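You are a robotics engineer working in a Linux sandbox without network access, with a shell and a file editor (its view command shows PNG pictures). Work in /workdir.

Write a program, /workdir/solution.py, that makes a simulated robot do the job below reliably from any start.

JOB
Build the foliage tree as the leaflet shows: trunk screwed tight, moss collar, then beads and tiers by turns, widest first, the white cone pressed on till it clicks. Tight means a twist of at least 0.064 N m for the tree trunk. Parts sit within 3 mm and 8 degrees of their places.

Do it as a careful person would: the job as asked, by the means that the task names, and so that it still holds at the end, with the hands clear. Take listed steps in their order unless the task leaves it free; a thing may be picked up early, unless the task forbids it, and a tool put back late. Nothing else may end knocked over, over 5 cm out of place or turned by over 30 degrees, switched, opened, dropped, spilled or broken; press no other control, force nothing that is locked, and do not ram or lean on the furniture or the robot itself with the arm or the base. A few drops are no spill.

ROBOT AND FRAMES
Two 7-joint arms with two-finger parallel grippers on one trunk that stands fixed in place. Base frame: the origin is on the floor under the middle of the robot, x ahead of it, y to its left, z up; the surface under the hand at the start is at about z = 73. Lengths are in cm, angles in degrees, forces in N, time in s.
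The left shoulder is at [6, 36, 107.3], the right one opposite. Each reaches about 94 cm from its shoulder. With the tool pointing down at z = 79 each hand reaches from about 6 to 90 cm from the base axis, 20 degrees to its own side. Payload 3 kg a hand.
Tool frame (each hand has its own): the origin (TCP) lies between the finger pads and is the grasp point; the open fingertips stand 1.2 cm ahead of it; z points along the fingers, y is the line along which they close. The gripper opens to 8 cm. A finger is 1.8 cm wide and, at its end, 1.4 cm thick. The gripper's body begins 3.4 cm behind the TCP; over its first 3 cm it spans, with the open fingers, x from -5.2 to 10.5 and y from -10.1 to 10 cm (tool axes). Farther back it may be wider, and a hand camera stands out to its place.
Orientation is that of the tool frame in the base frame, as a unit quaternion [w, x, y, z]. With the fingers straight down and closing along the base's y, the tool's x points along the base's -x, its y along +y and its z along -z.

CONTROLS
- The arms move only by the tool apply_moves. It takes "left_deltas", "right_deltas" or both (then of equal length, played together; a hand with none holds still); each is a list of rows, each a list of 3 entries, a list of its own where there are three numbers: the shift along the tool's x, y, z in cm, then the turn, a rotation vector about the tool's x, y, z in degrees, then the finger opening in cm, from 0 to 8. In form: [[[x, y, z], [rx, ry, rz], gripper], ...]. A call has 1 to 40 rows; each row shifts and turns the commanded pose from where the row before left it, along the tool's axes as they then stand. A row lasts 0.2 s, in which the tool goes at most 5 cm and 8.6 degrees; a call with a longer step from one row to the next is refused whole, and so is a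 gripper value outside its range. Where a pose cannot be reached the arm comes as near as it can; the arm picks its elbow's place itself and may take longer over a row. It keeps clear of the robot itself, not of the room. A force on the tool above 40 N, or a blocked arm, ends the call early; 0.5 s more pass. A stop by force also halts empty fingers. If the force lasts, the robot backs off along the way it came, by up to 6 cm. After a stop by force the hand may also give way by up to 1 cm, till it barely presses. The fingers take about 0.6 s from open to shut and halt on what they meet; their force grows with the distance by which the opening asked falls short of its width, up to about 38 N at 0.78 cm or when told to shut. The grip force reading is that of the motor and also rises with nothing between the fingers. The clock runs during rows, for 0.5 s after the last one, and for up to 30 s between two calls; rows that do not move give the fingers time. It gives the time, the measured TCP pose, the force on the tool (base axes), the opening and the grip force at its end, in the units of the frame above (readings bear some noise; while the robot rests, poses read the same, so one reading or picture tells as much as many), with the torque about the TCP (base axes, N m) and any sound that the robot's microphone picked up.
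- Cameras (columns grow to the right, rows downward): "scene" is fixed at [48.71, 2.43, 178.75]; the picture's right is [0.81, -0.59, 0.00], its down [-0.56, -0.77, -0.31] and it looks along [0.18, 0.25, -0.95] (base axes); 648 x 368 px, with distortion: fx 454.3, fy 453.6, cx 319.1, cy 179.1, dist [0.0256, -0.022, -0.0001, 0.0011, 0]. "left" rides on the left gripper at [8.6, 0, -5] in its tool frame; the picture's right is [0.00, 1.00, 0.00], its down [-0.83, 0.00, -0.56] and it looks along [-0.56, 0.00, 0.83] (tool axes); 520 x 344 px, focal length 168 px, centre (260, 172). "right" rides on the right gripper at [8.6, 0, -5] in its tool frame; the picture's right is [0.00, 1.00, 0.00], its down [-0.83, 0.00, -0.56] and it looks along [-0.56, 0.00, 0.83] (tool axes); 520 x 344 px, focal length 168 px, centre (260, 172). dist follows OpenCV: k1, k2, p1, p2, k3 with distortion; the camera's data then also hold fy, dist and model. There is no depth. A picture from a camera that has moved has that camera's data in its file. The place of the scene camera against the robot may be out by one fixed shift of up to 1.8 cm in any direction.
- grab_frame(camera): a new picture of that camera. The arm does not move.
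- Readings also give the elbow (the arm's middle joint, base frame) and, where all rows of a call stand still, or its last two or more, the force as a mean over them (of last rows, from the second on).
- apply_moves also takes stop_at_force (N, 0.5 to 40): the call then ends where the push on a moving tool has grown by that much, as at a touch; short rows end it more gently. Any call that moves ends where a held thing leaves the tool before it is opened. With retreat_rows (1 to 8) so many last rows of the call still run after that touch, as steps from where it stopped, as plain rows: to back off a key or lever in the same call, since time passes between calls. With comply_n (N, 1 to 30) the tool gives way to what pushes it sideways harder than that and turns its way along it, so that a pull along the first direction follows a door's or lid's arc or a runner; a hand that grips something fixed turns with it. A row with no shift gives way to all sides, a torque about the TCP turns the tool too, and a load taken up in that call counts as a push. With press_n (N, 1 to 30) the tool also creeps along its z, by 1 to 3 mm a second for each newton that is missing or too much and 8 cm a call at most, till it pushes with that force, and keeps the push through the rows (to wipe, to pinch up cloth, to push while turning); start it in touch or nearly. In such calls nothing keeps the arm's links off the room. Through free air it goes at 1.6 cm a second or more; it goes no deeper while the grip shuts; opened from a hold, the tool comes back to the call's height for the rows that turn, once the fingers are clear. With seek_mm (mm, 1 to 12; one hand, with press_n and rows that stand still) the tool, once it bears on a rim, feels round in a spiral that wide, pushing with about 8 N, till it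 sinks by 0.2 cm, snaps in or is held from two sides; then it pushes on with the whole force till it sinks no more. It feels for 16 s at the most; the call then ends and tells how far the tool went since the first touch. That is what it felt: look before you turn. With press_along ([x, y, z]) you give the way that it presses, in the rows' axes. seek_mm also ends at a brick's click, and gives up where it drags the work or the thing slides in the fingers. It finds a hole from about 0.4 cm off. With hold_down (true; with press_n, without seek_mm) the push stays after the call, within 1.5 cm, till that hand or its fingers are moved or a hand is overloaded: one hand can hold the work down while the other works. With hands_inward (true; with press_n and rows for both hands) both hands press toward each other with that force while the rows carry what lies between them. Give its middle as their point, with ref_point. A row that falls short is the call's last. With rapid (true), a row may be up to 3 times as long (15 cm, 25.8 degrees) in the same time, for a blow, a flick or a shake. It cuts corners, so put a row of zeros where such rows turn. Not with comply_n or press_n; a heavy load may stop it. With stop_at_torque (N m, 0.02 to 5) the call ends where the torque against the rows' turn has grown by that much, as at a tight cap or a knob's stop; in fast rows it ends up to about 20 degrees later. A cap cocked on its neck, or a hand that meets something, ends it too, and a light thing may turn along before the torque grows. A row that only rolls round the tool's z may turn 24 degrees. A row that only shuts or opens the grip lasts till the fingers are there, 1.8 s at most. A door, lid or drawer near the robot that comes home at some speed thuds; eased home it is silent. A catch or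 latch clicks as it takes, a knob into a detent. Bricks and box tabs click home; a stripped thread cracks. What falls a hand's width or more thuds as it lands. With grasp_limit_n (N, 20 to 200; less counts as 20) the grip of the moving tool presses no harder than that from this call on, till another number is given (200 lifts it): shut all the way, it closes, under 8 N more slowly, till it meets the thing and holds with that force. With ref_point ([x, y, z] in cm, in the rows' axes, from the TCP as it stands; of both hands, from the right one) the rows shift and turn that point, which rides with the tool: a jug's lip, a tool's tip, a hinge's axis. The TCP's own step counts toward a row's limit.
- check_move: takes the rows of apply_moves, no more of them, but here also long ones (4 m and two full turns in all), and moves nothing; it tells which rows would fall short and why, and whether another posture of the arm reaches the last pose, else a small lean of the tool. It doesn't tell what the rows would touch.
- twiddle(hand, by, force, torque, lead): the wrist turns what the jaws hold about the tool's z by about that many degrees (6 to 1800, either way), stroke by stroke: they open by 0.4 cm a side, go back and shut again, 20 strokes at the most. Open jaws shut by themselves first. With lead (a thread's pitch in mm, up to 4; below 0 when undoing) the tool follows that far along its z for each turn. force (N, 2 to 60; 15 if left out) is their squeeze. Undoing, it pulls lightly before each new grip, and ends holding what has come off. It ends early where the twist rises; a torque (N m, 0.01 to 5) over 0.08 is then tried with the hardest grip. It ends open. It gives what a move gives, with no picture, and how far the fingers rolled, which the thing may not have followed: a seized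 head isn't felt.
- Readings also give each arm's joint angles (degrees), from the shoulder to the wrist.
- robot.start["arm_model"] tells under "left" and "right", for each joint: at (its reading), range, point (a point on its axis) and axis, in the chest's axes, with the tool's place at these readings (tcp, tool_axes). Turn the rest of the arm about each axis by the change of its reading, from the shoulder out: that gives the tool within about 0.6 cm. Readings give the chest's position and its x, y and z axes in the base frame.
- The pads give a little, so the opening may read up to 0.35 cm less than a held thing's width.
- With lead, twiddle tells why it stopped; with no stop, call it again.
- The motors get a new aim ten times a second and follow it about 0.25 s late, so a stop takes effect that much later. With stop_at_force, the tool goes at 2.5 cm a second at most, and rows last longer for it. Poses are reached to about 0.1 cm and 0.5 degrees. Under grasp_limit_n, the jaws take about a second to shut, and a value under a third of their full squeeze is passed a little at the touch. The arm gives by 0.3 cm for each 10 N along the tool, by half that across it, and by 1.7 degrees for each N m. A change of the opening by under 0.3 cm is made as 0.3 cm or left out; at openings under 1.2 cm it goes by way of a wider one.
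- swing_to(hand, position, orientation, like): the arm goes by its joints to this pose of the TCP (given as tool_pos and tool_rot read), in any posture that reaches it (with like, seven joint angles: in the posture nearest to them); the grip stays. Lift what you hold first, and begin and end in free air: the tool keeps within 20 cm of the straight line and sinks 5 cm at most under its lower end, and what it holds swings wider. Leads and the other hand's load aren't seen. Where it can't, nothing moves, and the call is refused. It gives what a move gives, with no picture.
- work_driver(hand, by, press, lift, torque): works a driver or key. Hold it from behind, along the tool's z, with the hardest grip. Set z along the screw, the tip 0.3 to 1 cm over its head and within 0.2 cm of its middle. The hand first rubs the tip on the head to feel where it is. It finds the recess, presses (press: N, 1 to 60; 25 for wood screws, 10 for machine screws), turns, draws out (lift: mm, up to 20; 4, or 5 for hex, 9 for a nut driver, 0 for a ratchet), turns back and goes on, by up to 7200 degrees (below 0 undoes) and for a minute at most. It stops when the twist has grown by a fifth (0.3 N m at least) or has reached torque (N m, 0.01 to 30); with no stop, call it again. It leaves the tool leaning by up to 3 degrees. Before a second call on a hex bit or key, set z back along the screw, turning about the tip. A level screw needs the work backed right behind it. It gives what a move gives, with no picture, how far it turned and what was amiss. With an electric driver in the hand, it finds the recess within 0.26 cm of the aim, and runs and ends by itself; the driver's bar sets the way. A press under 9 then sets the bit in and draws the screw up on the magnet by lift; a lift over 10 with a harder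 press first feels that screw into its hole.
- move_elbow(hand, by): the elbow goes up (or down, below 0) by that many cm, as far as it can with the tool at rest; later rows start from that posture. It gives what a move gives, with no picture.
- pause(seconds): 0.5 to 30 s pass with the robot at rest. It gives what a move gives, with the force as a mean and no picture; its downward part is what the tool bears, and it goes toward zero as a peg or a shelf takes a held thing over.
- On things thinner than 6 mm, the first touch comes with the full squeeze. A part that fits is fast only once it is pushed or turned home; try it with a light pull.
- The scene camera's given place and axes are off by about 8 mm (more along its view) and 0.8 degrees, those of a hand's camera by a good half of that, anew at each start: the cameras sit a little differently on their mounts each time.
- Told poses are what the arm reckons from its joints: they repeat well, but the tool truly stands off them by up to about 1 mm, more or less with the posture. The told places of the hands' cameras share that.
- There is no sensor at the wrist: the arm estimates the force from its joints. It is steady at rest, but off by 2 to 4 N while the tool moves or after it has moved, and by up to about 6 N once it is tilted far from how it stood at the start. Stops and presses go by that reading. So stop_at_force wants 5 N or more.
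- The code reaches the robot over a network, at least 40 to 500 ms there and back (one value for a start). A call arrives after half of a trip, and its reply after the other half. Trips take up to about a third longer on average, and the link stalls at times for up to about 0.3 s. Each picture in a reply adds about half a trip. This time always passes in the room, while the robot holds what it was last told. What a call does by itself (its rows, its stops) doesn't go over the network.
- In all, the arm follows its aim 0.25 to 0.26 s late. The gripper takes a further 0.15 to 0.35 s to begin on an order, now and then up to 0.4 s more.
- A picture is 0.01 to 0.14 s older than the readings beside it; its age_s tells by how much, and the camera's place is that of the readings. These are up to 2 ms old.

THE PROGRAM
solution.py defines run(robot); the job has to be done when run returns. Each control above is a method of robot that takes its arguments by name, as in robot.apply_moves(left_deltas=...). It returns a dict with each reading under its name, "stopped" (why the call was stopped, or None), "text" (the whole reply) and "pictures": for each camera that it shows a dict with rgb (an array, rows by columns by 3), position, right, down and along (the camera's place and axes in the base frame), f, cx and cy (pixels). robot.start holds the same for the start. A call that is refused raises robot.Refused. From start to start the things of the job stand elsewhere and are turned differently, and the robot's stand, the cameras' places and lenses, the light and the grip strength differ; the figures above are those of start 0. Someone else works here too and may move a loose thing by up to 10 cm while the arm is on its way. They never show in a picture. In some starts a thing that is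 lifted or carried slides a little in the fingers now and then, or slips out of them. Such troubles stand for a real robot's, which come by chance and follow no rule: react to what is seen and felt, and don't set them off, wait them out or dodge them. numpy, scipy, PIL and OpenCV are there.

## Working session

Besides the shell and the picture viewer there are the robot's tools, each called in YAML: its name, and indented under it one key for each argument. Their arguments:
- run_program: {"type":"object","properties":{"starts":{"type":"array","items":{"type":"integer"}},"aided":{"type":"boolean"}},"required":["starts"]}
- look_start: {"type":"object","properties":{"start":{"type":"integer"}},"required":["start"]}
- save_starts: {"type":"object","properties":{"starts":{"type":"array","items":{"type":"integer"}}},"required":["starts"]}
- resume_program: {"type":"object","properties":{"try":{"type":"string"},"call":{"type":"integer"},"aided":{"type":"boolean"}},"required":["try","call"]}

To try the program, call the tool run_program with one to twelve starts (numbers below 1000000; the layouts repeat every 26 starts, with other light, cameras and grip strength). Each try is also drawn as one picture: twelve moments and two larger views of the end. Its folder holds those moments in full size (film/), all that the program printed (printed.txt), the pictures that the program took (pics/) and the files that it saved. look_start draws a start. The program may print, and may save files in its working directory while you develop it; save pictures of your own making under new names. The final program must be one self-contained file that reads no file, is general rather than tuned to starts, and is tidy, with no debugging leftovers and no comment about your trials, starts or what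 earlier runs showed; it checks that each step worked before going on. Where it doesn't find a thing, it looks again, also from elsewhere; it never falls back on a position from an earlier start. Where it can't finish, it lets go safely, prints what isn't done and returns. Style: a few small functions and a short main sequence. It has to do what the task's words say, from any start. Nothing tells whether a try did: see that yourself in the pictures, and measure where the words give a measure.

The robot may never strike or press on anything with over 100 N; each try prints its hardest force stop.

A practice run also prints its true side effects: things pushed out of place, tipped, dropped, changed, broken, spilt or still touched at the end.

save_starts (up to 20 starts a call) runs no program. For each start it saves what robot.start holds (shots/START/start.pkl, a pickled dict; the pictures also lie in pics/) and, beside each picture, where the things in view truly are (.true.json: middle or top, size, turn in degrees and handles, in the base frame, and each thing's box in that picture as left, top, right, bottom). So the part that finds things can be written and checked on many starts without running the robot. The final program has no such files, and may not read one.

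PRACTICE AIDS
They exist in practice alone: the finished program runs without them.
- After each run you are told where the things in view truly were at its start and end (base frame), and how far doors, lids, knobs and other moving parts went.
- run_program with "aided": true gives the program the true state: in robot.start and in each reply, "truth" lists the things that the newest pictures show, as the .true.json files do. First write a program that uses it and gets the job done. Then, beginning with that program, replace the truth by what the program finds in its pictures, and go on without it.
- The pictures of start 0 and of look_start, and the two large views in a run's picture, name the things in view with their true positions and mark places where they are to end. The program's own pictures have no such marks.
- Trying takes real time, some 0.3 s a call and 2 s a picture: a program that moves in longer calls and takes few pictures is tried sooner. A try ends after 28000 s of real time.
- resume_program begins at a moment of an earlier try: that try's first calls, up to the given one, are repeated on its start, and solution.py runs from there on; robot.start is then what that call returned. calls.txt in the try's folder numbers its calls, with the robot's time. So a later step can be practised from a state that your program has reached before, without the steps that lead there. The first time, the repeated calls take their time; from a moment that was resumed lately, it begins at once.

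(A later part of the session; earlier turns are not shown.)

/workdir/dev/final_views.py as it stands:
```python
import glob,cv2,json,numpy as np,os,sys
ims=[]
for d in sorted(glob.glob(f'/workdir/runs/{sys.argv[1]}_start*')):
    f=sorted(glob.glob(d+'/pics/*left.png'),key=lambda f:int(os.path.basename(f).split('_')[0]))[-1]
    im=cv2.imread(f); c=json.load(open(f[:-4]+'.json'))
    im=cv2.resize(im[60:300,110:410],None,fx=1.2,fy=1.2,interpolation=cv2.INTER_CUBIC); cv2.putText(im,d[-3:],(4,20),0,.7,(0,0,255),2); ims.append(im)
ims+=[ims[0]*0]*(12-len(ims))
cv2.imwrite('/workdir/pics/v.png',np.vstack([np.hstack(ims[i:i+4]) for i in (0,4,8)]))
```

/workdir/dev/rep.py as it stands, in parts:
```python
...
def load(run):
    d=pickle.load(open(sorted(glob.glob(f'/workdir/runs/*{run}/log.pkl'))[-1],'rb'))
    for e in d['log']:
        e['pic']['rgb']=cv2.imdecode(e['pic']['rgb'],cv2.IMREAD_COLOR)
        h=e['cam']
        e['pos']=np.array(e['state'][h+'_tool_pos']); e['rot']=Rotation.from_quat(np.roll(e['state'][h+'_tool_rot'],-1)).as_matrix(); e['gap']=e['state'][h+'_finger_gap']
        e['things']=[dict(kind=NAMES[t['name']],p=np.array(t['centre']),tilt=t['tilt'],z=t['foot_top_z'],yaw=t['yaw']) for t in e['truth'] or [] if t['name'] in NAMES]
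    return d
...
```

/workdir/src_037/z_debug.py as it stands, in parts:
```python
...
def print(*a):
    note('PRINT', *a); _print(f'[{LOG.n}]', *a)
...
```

run_program:
  starts: [336,337,338,339,340,341,342,343,344,345,346,347]

```text
start 336: the program ran to its end; ended at 1839 s after 848 calls; force stops 0; side effects: none; picture: runs/038_start336/film.png
truly, at the start (base frame, cm): moss collar middle [67.2, 40.0, 74.6], turned -90.0 degrees; spacer bead middle [79.7, 33.3, 74.7], turned -90.0 degrees; widest tier middle [82.7, 58.0, 75.2], turned -90.0 degrees; spacer bead middle [79.6, 27.5, 74.7], turned -90.0 degrees; wide tier middle [83.7, -3.5, 74.9], turned -90.0 degrees; spacer bead middle [79.7, 21.7, 74.7], turned -90.0 degrees; middle tier middle [81.7, 11.3, 75.2], turned -90.0 degrees; spacer bead middle [70.2, 9.0, 74.7], turned -90.0 degrees; narrow tier middle [79.7, 42.7, 74.9], turned -90.0 degrees; spacer bead middle [72.3, 3.0, 74.7], turned -90.0 degrees; narrowest tier middle [69.2, 50.0, 75.2], turned -90.0 degrees; tree trunk middle [67.7, 16.0, 81.7], turned -90.0 degrees; white cone topper middle [85.4, 30.5, 76.2], turned -90.0 degrees; concrete tree base middle [67.7, 27.5, 76.8], turned -90.0 degrees; tree board middle [76.2, 27.5, 75.0], turned -90.0 degrees
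truly, at the end (base frame, cm): moss collar middle [67.7, 27.5, 78.6], turned 161.0 degrees; widest tier middle [67.7, 27.5, 80.5], turned -114.0 degrees; wide tier middle [67.7, 27.5, 83.4], turned -20.0 degrees; middle tier middle [67.7, 27.5, 85.7], turned -78.0 degrees; narrow tier middle [67.7, 27.5, 88.6], turned 160.0 degrees; narrowest tier middle [67.8, 27.5, 90.9], turned -114.0 degrees; white cone topper middle [67.7, 27.5, 94.4], turned -126.0 degrees; concrete tree base middle [67.7, 27.5, 76.8], turned -90.0 degrees
The tree is built.

start 337: the program ran to its end; ended at 1871 s after 856 calls; force stops 0; side effects: none; picture: runs/038_start337/film.png
truly, at the start (base frame, cm): moss collar middle [67.2, 40.0, 74.6], turned -90.0 degrees; spacer bead middle [79.7, 33.3, 74.7], turned -90.0 degrees; widest tier middle [82.7, 58.0, 75.2], turned -90.0 degrees; spacer bead middle [79.6, 27.5, 74.7], turned -90.0 degrees; wide tier middle [83.7, -3.5, 74.9], turned -90.0 degrees; spacer bead middle [79.7, 21.7, 74.7], turned -90.0 degrees; middle tier middle [81.7, 11.3, 75.2], turned -90.0 degrees; spacer bead middle [70.2, 9.0, 74.7], turned -90.0 degrees; narrow tier middle [79.7, 42.7, 74.9], turned -90.0 degrees; spacer bead middle [72.3, 3.0, 74.7], turned -90.0 degrees; narrowest tier middle [69.2, 50.0, 75.2], turned -90.0 degrees; tree trunk middle [67.7, 16.0, 81.7], turned -90.0 degrees; white cone topper middle [85.4, 30.5, 76.2], turned -90.0 degrees; concrete tree base middle [67.7, 27.5, 76.8], turned -90.0 degrees
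truly, at the end (base frame, cm): moss collar middle [67.6, 27.4, 78.6], turned 158.0 degrees; widest tier middle [67.7, 27.5, 80.5], turned -114.0 degrees; wide tier middle [67.7, 27.5, 83.4], turned -17.0 degrees; middle tier middle [67.7, 27.5, 85.7], turned -78.0 degrees; narrow tier middle [67.7, 27.5, 88.6], turned 160.0 degrees; narrowest tier middle [67.7, 27.5, 90.9], turned -114.0 degrees; white cone topper middle [67.7, 27.5, 94.4], turned -126.0 degrees; concrete tree base middle [67.7, 27.5, 76.8], turned -93.0 degrees
The tree is built.

start 338: the program ran to its end; ended at 2148 s after 908 calls; force stops 0; side effects: none; picture: runs/038_start338/film.png
truly, at the start (base frame, cm): moss collar middle [67.2, 40.0, 74.6], turned -90.0 degrees; spacer bead middle [79.7, 33.3, 74.7], turned -90.0 degrees; widest tier middle [82.7, 58.0, 75.2], turned -90.0 degrees; spacer bead middle [79.6, 27.5, 74.7], turned -90.0 degrees; wide tier middle [83.7, -3.5, 74.9], turned -90.0 degrees; spacer bead middle [79.7, 21.7, 74.7], turned -90.0 degrees; middle tier middle [81.7, 11.3, 75.2], turned -90.0 degrees; spacer bead middle [70.2, 9.0, 74.7], turned -90.0 degrees; narrow tier middle [79.7, 42.7, 74.9], turned -90.0 degrees; spacer bead middle [72.3, 3.0, 74.7], turned -90.0 degrees; narrowest tier middle [69.2, 50.0, 75.2], turned -90.0 degrees; tree trunk middle [67.7, 16.0, 81.7], turned -90.0 degrees; white cone topper middle [85.4, 30.5, 76.2], turned -90.0 degrees; concrete tree base middle [67.7, 27.5, 76.8], turned -90.0 degrees; tree board middle [76.2, 27.5, 75.0], turned -90.0 degrees
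truly, at the end (base frame, cm): moss collar middle [67.6, 27.5, 78.6], turned 160.0 degrees; widest tier middle [67.5, 27.5, 80.5], turned -114.0 degrees; wide tier middle [67.5, 27.5, 83.4], turned -18.0 degrees; middle tier middle [67.6, 27.5, 85.7], turned -67.0 degrees; narrow tier middle [67.6, 27.5, 88.6], turned 160.0 degrees; narrowest tier middle [67.5, 27.5, 90.9], turned -114.0 degrees; white cone topper middle [67.6, 27.5, 94.4], turned -113.0 degrees; concrete tree base middle [67.6, 27.5, 76.8], turned -92.0 degrees
Setback: stopped (left hand): the held thing left the tool; the commanded pose is now the measured one
The tree is built.

start 339: the program ran to its end; ended at 2189 s after 909 calls; force stops 0; side effects: none; picture: runs/038_start339/film.png
truly, at the start (base frame, cm): moss collar middle [67.2, 40.0, 74.6], turned -90.0 degrees; spacer bead middle [79.7, 33.3, 74.7], turned -90.0 degrees; widest tier middle [82.7, 58.0, 75.2], turned -90.0 degrees; spacer bead middle [79.6, 27.5, 74.7], turned -90.0 degrees; wide tier middle [83.7, -3.5, 74.9], turned -90.0 degrees; spacer bead middle [79.7, 21.7, 74.7], turned -90.0 degrees; middle tier middle [81.7, 11.3, 75.2], turned -90.0 degrees; spacer bead middle [70.2, 9.0, 74.7], turned -90.0 degrees; narrow tier middle [79.7, 42.7, 74.9], turned -90.0 degrees; spacer bead middle [72.3, 3.0, 74.7], turned -90.0 degrees; narrowest tier middle [69.2, 50.0, 75.2], turned -90.0 degrees; tree trunk middle [67.7, 16.0, 81.7], turned -90.0 degrees; white cone topper middle [85.4, 30.5, 76.2], turned -90.0 degrees; concrete tree base middle [67.7, 27.5, 76.8], turned -90.0 degrees
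truly, at the end (base frame, cm): moss collar middle [67.5, 27.4, 78.6], turned 160.0 degrees; widest tier middle [67.5, 27.4, 80.5], turned -114.0 degrees; wide tier middle [67.5, 27.3, 83.4], turned -20.0 degrees; middle tier middle [67.4, 27.4, 85.7], turned -78.0 degrees; narrow tier middle [67.5, 27.4, 88.6], turned 157.0 degrees; narrowest tier middle [67.5, 27.4, 90.9], turned -113.0 degrees; white cone topper middle [67.5, 27.4, 94.4], turned -126.0 degrees; concrete tree base middle [67.5, 27.4, 76.8], turned -94.0 degrees
Setback: stopped in row 7 (left hand): the held thing left the tool; the commanded pose is now the measured one
The tree is built.

start 340: the program ran to its end; ended at 1754 s after 861 calls; force stops 0; side effects: none; picture: runs/038_start340/film.png
truly, at the start (base frame, cm): moss collar middle [67.2, 40.0, 74.6], turned -90.0 degrees; spacer bead middle [79.7, 33.3, 74.7], turned -90.0 degrees; widest tier middle [82.7, 58.0, 75.2], turned -90.0 degrees; spacer bead middle [79.6, 27.5, 74.7], turned -90.0 degrees; wide tier middle [83.7, -3.5, 74.9], turned -90.0 degrees; spacer bead middle [79.7, 21.7, 74.7], turned -90.0 degrees; middle tier middle [81.7, 11.3, 75.2], turned -90.0 degrees; spacer bead middle [70.2, 9.0, 74.7], turned -90.0 degrees; narrow tier middle [79.7, 42.7, 74.9], turned -90.0 degrees; spacer bead middle [72.3, 3.0, 74.7], turned -90.0 degrees; narrowest tier middle [69.2, 50.0, 75.2], turned -90.0 degrees; tree trunk middle [67.7, 16.0, 81.7], turned -90.0 degrees; white cone topper middle [85.4, 30.5, 76.2], turned -90.0 degrees; concrete tree base middle [67.7, 27.5, 76.8], turned -90.0 degrees
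truly, at the end (base frame, cm): moss collar middle [67.6, 27.5, 78.6], turned 158.0 degrees; widest tier middle [67.6, 27.5, 80.5], turned -118.0 degrees; wide tier middle [67.6, 27.5, 83.4], turned -19.0 degrees; middle tier middle [67.6, 27.5, 85.7], turned -78.0 degrees; narrow tier middle [67.6, 27.5, 88.6], turned 156.0 degrees; narrowest tier middle [67.7, 27.5, 90.9], turned -114.0 degrees; white cone topper middle [67.7, 27.5, 94.4], turned 56.0 degrees; concrete tree base middle [67.7, 27.5, 76.8], turned -90.0 degrees
The tree is built.

start 341: the program ran to its end; ended at 3652 s after 1879 calls; force stops 0; side effects: tree top on the floor; picture: runs/038_start341/film.png
truly, at the start (base frame, cm): moss collar middle [67.2, 40.0, 74.6], turned -90.0 degrees; spacer bead middle [79.7, 33.3, 74.7], turned -90.0 degrees; widest tier middle [82.7, 58.0, 75.2], turned -90.0 degrees; spacer bead middle [79.6, 27.5, 74.7], turned -90.0 degrees; wide tier middle [83.7, -3.5, 74.9], turned -90.0 degrees; spacer bead middle [79.7, 21.7, 74.7], turned -90.0 degrees; middle tier middle [81.7, 11.3, 75.2], turned -90.0 degrees; spacer bead middle [70.2, 9.0, 74.7], turned -90.0 degrees; narrow tier middle [79.7, 42.7, 74.9], turned -90.0 degrees; spacer bead middle [72.3, 3.0, 74.7], turned -90.0 degrees; narrowest tier middle [69.2, 50.0, 75.2], turned -90.0 degrees; tree trunk middle [67.7, 16.0, 81.7], turned -90.0 degrees; white cone topper middle [85.4, 30.5, 76.2], turned -90.0 degrees; concrete tree base middle [67.7, 27.5, 76.8], turned -90.0 degrees
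truly, at the end (base frame, cm): moss collar middle [67.6, 27.3, 78.6], turned 166.0 degrees; widest tier middle [67.5, 27.3, 80.5], turned -114.0 degrees; wide tier middle [67.5, 27.4, 83.4], turned -18.0 degrees; middle tier middle [67.6, 27.4, 85.7], turned -78.0 degrees; narrow tier middle [67.6, 27.4, 88.6], turned 132.0 degrees; narrowest tier middle [67.6, 27.4, 90.9], turned -132.0 degrees; tree trunk middle [67.6, 27.3, 85.7], turned -81.0 degrees; concrete tree base middle [67.6, 27.3, 76.8], turned -96.0 degrees
Setback: stopped in row 8 (left hand): the held thing left the tool; the commanded pose is now the measured one
Setback: the white cone has gone from its place
Setback: the white cone has gone from its place
Setback: the white cone is out of the hand's reach
Setback: the white cone is not in sight
Setback: the white cone is out of the hand's reach
Setback: the white cone has gone from its place
Setback: the fingers missed the white cone
Setback: the white cone is not in sight
Setback: the white cone is out of the hand's reach
Setback: the white cone has gone from its place
Setback: the white cone is out of the hand's reach
Setback: the white cone is not in sight
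Setback: the white cone has gone from its place
Setback: the white cone has gone from its place
Setback: the white cone is out of the hand's reach
Setback: the white cone is not in sight
Setback: the arm can't get to where it would look from
Setback: the white cone has gone from its place
Setback: the fingers landed on something by the white cone
Setback: the white cone is not in sight
Setback: the white cone is out of the hand's reach
Setback: the white cone has gone from its place
Setback: the white cone is out of the hand's reach
Setback: the white cone is not in sight
Setback: the white cone has gone from its place
Setback: the white cone has gone from its place
Setback: the white cone is out of the hand's reach
Setback: the white cone is not in sight
Setback: the white cone is out of the hand's reach
Setback: the white cone has gone from its place
Not done (the white cone has gone from its place): white cone.

start 342: the program ran to its end; ended at 1990 s after 875 calls; force stops 0; side effects: none; picture: runs/038_start342/film.png
truly, at the start (base frame, cm): moss collar middle [67.2, 40.0, 74.6], turned -90.0 degrees; spacer bead middle [79.7, 33.3, 74.7], turned -90.0 degrees; widest tier middle [82.7, 58.0, 75.2], turned -90.0 degrees; spacer bead middle [79.6, 27.5, 74.7], turned -90.0 degrees; wide tier middle [83.7, -3.5, 74.9], turned -90.0 degrees; spacer bead middle [79.7, 21.7, 74.7], turned -90.0 degrees; middle tier middle [81.7, 11.3, 75.2], turned -90.0 degrees; spacer bead middle [70.2, 9.0, 74.7], turned -90.0 degrees; narrow tier middle [79.7, 42.7, 74.9], turned -90.0 degrees; spacer bead middle [72.3, 3.0, 74.7], turned -90.0 degrees; narrowest tier middle [69.2, 50.0, 75.2], turned -90.0 degrees; tree trunk middle [67.7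, 16.0, 81.7], turned -90.0 degrees; white cone topper middle [85.4, 30.5, 76.2], turned -90.0 degrees; concrete tree base middle [67.7, 27.5, 76.8], turned -90.0 degrees; tree board middle [76.2, 27.5, 75.0], turned -90.0 degrees
truly, at the end (base frame, cm): moss collar middle [67.8, 27.4, 78.6], turned 162.0 degrees; widest tier middle [67.6, 27.4, 80.5], turned -123.0 degrees; wide tier middle [67.7, 27.4, 83.4], turned -18.0 degrees; middle tier middle [67.6, 27.4, 85.7], turned -78.0 degrees; narrow tier middle [67.7, 27.4, 88.6], turned 160.0 degrees; narrowest tier middle [67.6, 27.4, 90.9], turned -114.0 degrees; white cone topper middle [67.7, 27.4, 94.4], turned 5.0 degrees; concrete tree base middle [67.7, 27.4, 76.8], turned -95.0 degrees
Setback: the bead has gone from its place
The tree is built.

start 343: the program ran to its end; ended at 1951 s after 881 calls; force stops 0; side effects: none; picture: runs/038_start343/film.png
truly, at the start (base frame, cm): moss collar middle [67.2, 40.0, 74.6], turned -90.0 degrees; spacer bead middle [79.7, 33.3, 74.7], turned -90.0 degrees; widest tier middle [82.7, 58.0, 75.2], turned -90.0 degrees; spacer bead middle [79.6, 27.5, 74.7], turned -90.0 degrees; wide tier middle [83.7, -3.5, 74.9], turned -90.0 degrees; spacer bead middle [79.7, 21.7, 74.7], turned -90.0 degrees; middle tier middle [81.7, 11.3, 75.2], turned -90.0 degrees; spacer bead middle [70.2, 9.0, 74.7], turned -90.0 degrees; narrow tier middle [79.7, 42.7, 74.9], turned -90.0 degrees; spacer bead middle [72.3, 3.0, 74.7], turned -90.0 degrees; narrowest tier middle [69.2, 50.0, 75.2], turned -90.0 degrees; tree trunk middle [67.7, 16.0, 81.7], turned -90.0 degrees; white cone topper middle [85.4, 30.5, 76.2], turned -90.0 degrees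; concrete tree base middle [67.7, 27.5, 76.8], turned -90.0 degrees; tree board middle [76.2, 27.5, 75.0], turned -90.0 degrees
truly, at the end (base frame, cm): moss collar middle [67.8, 27.5, 78.6], turned 162.0 degrees; widest tier middle [67.7, 27.4, 80.5], turned -113.0 degrees; wide tier middle [67.7, 27.4, 83.4], turned -18.0 degrees; middle tier middle [67.8, 27.4, 85.7], turned -77.0 degrees; narrow tier middle [67.7, 27.4, 88.6], turned 161.0 degrees; narrowest tier middle [67.7, 27.4, 90.9], turned -115.0 degrees; white cone topper middle [67.7, 27.4, 94.4], turned 56.0 degrees; concrete tree base middle [67.7, 27.4, 76.8], turned -95.0 degrees
Setback: the bead has gone from its place
The tree is built.

start 344: the program ran to its end; ended at 1858 s after 883 calls; force stops 0; side effects: none; picture: runs/038_start344/film.png
truly, at the start (base frame, cm): moss collar middle [67.2, 40.0, 74.6], turned -90.0 degrees; spacer bead middle [79.7, 33.3, 74.7], turned -90.0 degrees; widest tier middle [82.7, 58.0, 75.2], turned -90.0 degrees; spacer bead middle [79.6, 27.5, 74.7], turned -90.0 degrees; wide tier middle [83.7, -3.5, 74.9], turned -90.0 degrees; spacer bead middle [79.7, 21.7, 74.7], turned -90.0 degrees; middle tier middle [81.7, 11.3, 75.2], turned -90.0 degrees; spacer bead middle [70.2, 9.0, 74.7], turned -90.0 degrees; narrow tier middle [79.7, 42.7, 74.9], turned -90.0 degrees; spacer bead middle [72.3, 3.0, 74.7], turned -90.0 degrees; narrowest tier middle [69.2, 50.0, 75.2], turned -90.0 degrees; tree trunk middle [67.7, 16.0, 81.7], turned -90.0 degrees; white cone topper middle [85.4, 30.5, 76.2], turned -90.0 degrees; concrete tree base middle [67.7, 27.5, 76.8], turned -90.0 degrees
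truly, at the end (base frame, cm): moss collar middle [67.7, 27.5, 78.6], turned -137.0 degrees; widest tier middle [67.6, 27.5, 80.5], turned -113.0 degrees; wide tier middle [67.6, 27.5, 83.4], turned -18.0 degrees; middle tier middle [67.6, 27.5, 85.7], turned -78.0 degrees; narrow tier middle [67.6, 27.5, 88.6], turned 159.0 degrees; narrowest tier middle [67.7, 27.5, 90.9], turned -113.0 degrees; white cone topper middle [67.7, 27.5, 94.4], turned 5.0 degrees; concrete tree base middle [67.7, 27.5, 76.8], turned -90.0 degrees
Setback: the bead has gone from its place
The tree is built.

start 345: the program ran to its end; ended at 1871 s after 921 calls; force stops 0; side effects: none; picture: runs/038_start345/film.png
truly, at the start (base frame, cm): moss collar middle [67.2, 40.0, 74.6], turned -90.0 degrees; spacer bead middle [79.7, 33.3, 74.7], turned -90.0 degrees; widest tier middle [82.7, 58.0, 75.2], turned -90.0 degrees; spacer bead middle [79.6, 27.5, 74.7], turned -90.0 degrees; wide tier middle [83.7, -3.5, 74.9], turned -90.0 degrees; spacer bead middle [79.7, 21.7, 74.7], turned -90.0 degrees; middle tier middle [81.7, 11.3, 75.2], turned -90.0 degrees; spacer bead middle [70.2, 9.0, 74.7], turned -90.0 degrees; narrow tier middle [79.7, 42.7, 74.9], turned -90.0 degrees; spacer bead middle [72.3, 3.0, 74.7], turned -90.0 degrees; narrowest tier middle [69.2, 50.0, 75.2], turned -90.0 degrees; tree trunk middle [67.7, 16.0, 81.7], turned -90.0 degrees; white cone topper middle [85.4, 30.5, 76.2], turned -90.0 degrees; concrete tree base middle [67.7, 27.5, 76.8], turned -90.0 degrees; tree board middle [76.2, 27.5, 75.0], turned -90.0 degrees
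truly, at the end (base frame, cm): moss collar middle [67.7, 27.6, 78.6], turned -159.0 degrees; widest tier middle [67.7, 27.5, 80.5], turned -112.0 degrees; wide tier middle [67.7, 27.5, 83.4], turned -19.0 degrees; middle tier middle [67.7, 27.5, 85.7], turned -77.0 degrees; narrow tier middle [67.7, 27.5, 88.6], turned 156.0 degrees; narrowest tier middle [67.7, 27.5, 90.9], turned -126.0 degrees; white cone topper middle [67.7, 27.5, 94.4], turned -89.0 degrees; concrete tree base middle [67.7, 27.5, 76.8], turned -90.0 degrees
Setback: stopped in row 8 (left hand): the held thing left the tool; the commanded pose is now the measured one
The tree is built.

start 346: the program ran to its end; ended at 1805 s after 857 calls; force stops 0; side effects: none; picture: runs/038_start346/film.png
truly, at the start (base frame, cm): moss collar middle [67.2, 40.0, 74.6], turned -90.0 degrees; spacer bead middle [79.7, 33.3, 74.7], turned -90.0 degrees; widest tier middle [82.7, 58.0, 75.2], turned -90.0 degrees; spacer bead middle [79.6, 27.5, 74.7], turned -90.0 degrees; wide tier middle [83.7, -3.5, 74.9], turned -90.0 degrees; spacer bead middle [79.7, 21.7, 74.7], turned -90.0 degrees; middle tier middle [81.7, 11.3, 75.2], turned -90.0 degrees; spacer bead middle [70.2, 9.0, 74.7], turned -90.0 degrees; narrow tier middle [79.7, 42.7, 74.9], turned -90.0 degrees; spacer bead middle [72.3, 3.0, 74.7], turned -90.0 degrees; narrowest tier middle [69.2, 50.0, 75.2], turned -90.0 degrees; tree trunk middle [67.7, 16.0, 81.7], turned -90.0 degrees; white cone topper middle [85.4, 30.5, 76.2], turned -90.0 degrees; concrete tree base middle [67.7, 27.5, 76.8], turned -90.0 degrees
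truly, at the end (base frame, cm): moss collar middle [67.5, 27.4, 78.6], turned 159.0 degrees; widest tier middle [67.5, 27.4, 80.5], turned -116.0 degrees; wide tier middle [67.5, 27.4, 83.4], turned -19.0 degrees; middle tier middle [67.5, 27.4, 85.7], turned -77.0 degrees; narrow tier middle [67.5, 27.4, 88.6], turned 158.0 degrees; narrowest tier middle [67.5, 27.4, 90.9], turned -114.0 degrees; white cone topper middle [67.5, 27.4, 94.4], turned 55.0 degrees; concrete tree base middle [67.5, 27.4, 76.8], turned -92.0 degrees
The tree is built.

start 347: the program ran to its end; ended at 2156 s after 950 calls; force stops 0; side effects: none; picture: runs/038_start347/film.png
truly, at the start (base frame, cm): moss collar middle [67.2, 40.0, 74.6], turned -90.0 degrees; spacer bead middle [79.7, 33.3, 74.7], turned -90.0 degrees; widest tier middle [82.7, 58.0, 75.2], turned -90.0 degrees; spacer bead middle [79.6, 27.5, 74.7], turned -90.0 degrees; wide tier middle [83.7, -3.5, 74.9], turned -90.0 degrees; spacer bead middle [79.7, 21.7, 74.7], turned -90.0 degrees; middle tier middle [81.7, 11.3, 75.2], turned -90.0 degrees; spacer bead middle [70.2, 9.0, 74.7], turned -90.0 degrees; narrow tier middle [79.7, 42.7, 74.9], turned -90.0 degrees; spacer bead middle [72.3, 3.0, 74.7], turned -90.0 degrees; narrowest tier middle [69.2, 50.0, 75.2], turned -90.0 degrees; tree trunk middle [67.7, 16.0, 81.7], turned -90.0 degrees; white cone topper middle [85.4, 30.5, 76.2], turned -90.0 degrees; concrete tree base middle [67.7, 27.5, 76.8], turned -90.0 degrees
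truly, at the end (base frame, cm): moss collar middle [67.9, 27.6, 78.6], turned -160.0 degrees; widest tier middle [67.8, 27.6, 80.5], turned -114.0 degrees; wide tier middle [67.8, 27.6, 83.4], turned -19.0 degrees; middle tier middle [67.8, 27.6, 85.7], turned -78.0 degrees; narrow tier middle [67.9, 27.6, 88.6], turned 156.0 degrees; narrowest tier middle [67.9, 27.6, 90.9], turned -139.0 degrees; white cone topper middle [67.9, 27.6, 94.4], turned -71.0 degrees; concrete tree base middle [67.9, 27.6, 76.8], turned -98.0 degrees
Setback: stopped (left hand): the held thing left the tool; the commanded pose is now the measured one
The tree is built.
```

```bash
cd /workdir; cmp solution.py solution_037.py && echo same; python - <<'E'
import glob,json,os,numpy as np
d='runs/038_start341'
num=lambda f:int(os.path.basename(f).split('_')[0])
calls=[l.split() for l in open(d+'/calls.txt')]
fs=sorted(glob.glob(d+'/pics/*_left.json'),key=num)
last=None
for f in fs:
    if num(f)<260:
        c=json.load(open(f)); p=np.round(c['position'],0).tolist()
        if p!=last: print(num(f),p,end='; ')
        last=p
E
```

```text
same
0 [32.0, 37.0, 116.0]; 6 [63.0, 26.0, 112.0]; 9 [67.0, 27.0, 112.0]; 16 [67.0, 51.0, 112.0]; 20 [67.0, 5.0, 112.0]; 25 [70.0, 48.0, 96.0]; 29 [65.0, 49.0, 87.0]; 33 [75.0, 46.0, 87.0]; 37 [70.0, 48.0, 83.0]; 44 [64.0, 33.0, 98.0]; 48 [68.0, 31.0, 89.0]; 52 [59.0, 36.0, 89.0]; 56 [64.0, 33.0, 85.0]; 65 [67.0, 27.0, 112.0]; 68 [67.0, 50.0, 112.0]; 72 [67.0, 5.0, 112.0]; 77 [86.0, 37.0, 86.0]; 80 [86.0, 29.0, 86.0]; 87 [88.0, 34.0, 87.0]; 103 [67.0, 27.0, 112.0]; 106 [67.0, 50.0, 112.0]; 110 [67.0, 5.0, 112.0]; 115 [86.0, 32.0, 86.0]; 118 [86.0, 23.0, 86.0]; 125 [86.0, 27.0, 88.0]; 142 [67.0, 27.0, 112.0]; 145 [67.0, 50.0, 112.0]; 149 [67.0, 5.0, 112.0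]; 154 [85.0, 16.0, 86.0]; 157 [77.0, 15.0, 86.0]; 163 [76.0, 28.0, 87.0]; 179 [67.0, 27.0, 112.0]; 182 [67.0, 51.0, 112.0]; 185 [67.0, 5.0, 112.0]; 190 [91.0, 35.0, 89.0]; 193 [91.0, 26.0, 89.0]; 199 [93.0, 34.0, 87.0]; 216 [67.0, 27.0, 112.0]; 220 [67.0, 51.0, 112.0]; 223 [67.0, 5.0, 112.0]; 227 [74.0, 20.0, 100.0]; 230 [74.0, 12.0, 100.0]; 236 [76.0, 14.0, 99.0]; 256 [77.0, 25.0, 98.0]; 
```

View /workdir/runs/038_start341/film.png

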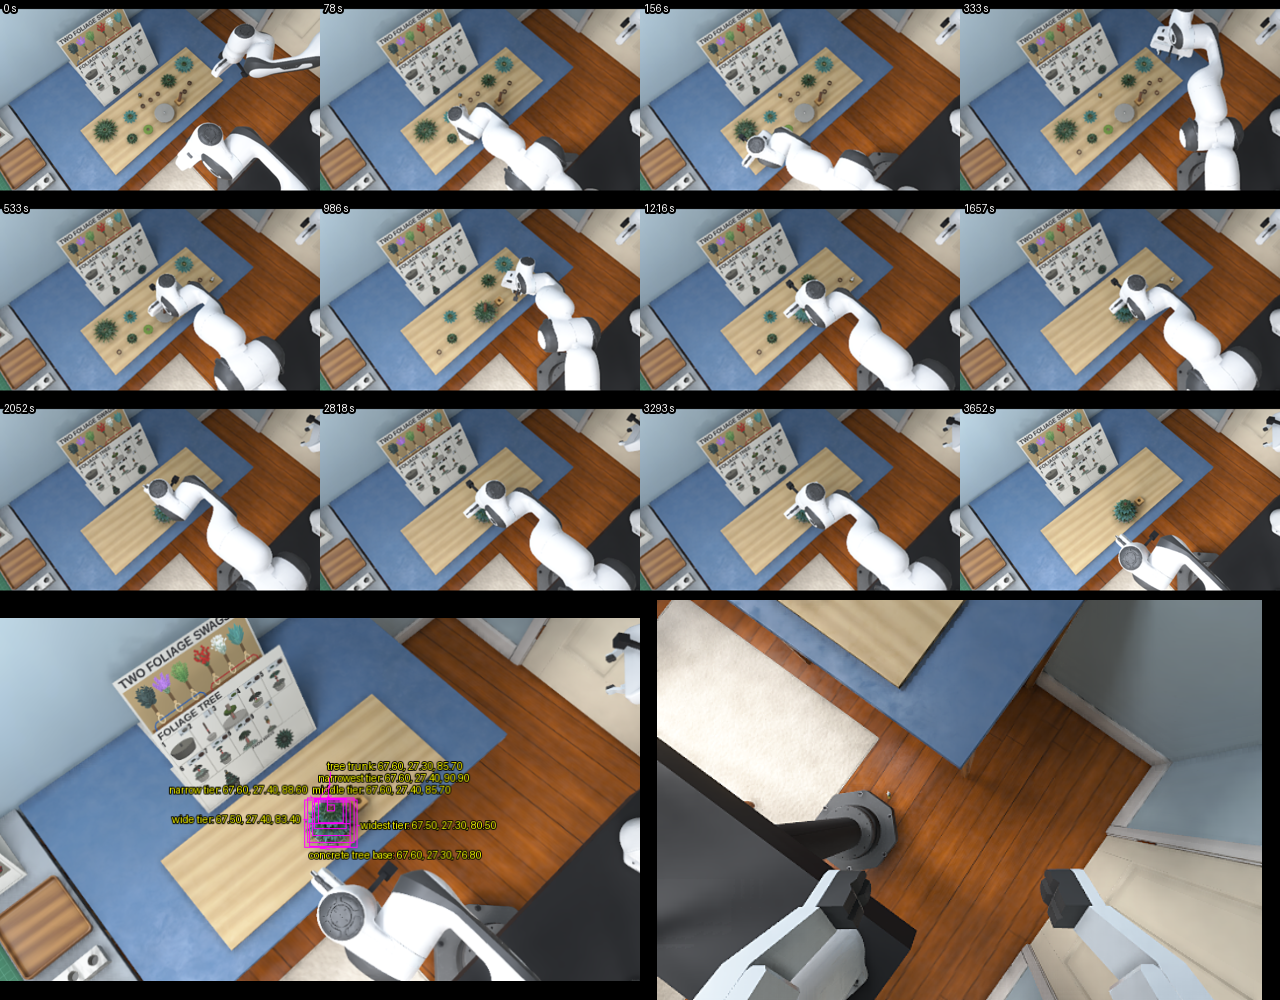

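```bash
cd /workdir && cmp solution.py solution_037.py && wc -l solution.py && python dev/final_views.py 038; cat runs/038_start341/printed.txt | head -60; grep -n "left the tool\|stopped" runs/038_start341/calls.txt | head -20
```

```text
1057 solution.py
Setback: stopped in row 8 (left hand): the held thing left the tool; the commanded pose is now the measured one
Setback: the white cone has gone from its place
Setback: the white cone has gone from its place
Setback: the white cone is out of the hand's reach
Setback: the white cone is not in sight
Setback: the white cone is out of the hand's reach
Setback: the white cone has gone from its place
Setback: the fingers missed the white cone
Setback: the white cone is not in sight
Setback: the white cone is out of the hand's reach
Setback: the white cone has gone from its place
Setback: the white cone is out of the hand's reach
Setback: the white cone is not in sight
Setback: the white cone has gone from its place
Setback: the white cone has gone from its place
Setback: the white cone is out of the hand's reach
Setback: the white cone is not in sight
Setback: the arm can't get to where it would look from
Setback: the white cone has gone from its place
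Setback: the fingers landed on something by the white cone
Setback: the white cone is not in sight
Setback: the white cone is out of the hand's reach
Setback: the white cone has gone from its place
Setback: the white cone is out of the hand's reach
Setback: the white cone is not in sight
Setback: the white cone has gone from its place
Setback: the white cone has gone from its place
Setback: the white cone is out of the hand's reach
Setback: the white cone is not in sight
Setback: the white cone is out of the hand's reach
Setback: the white cone has gone from its place
Not done (the white cone has gone from its place): white cone.
```

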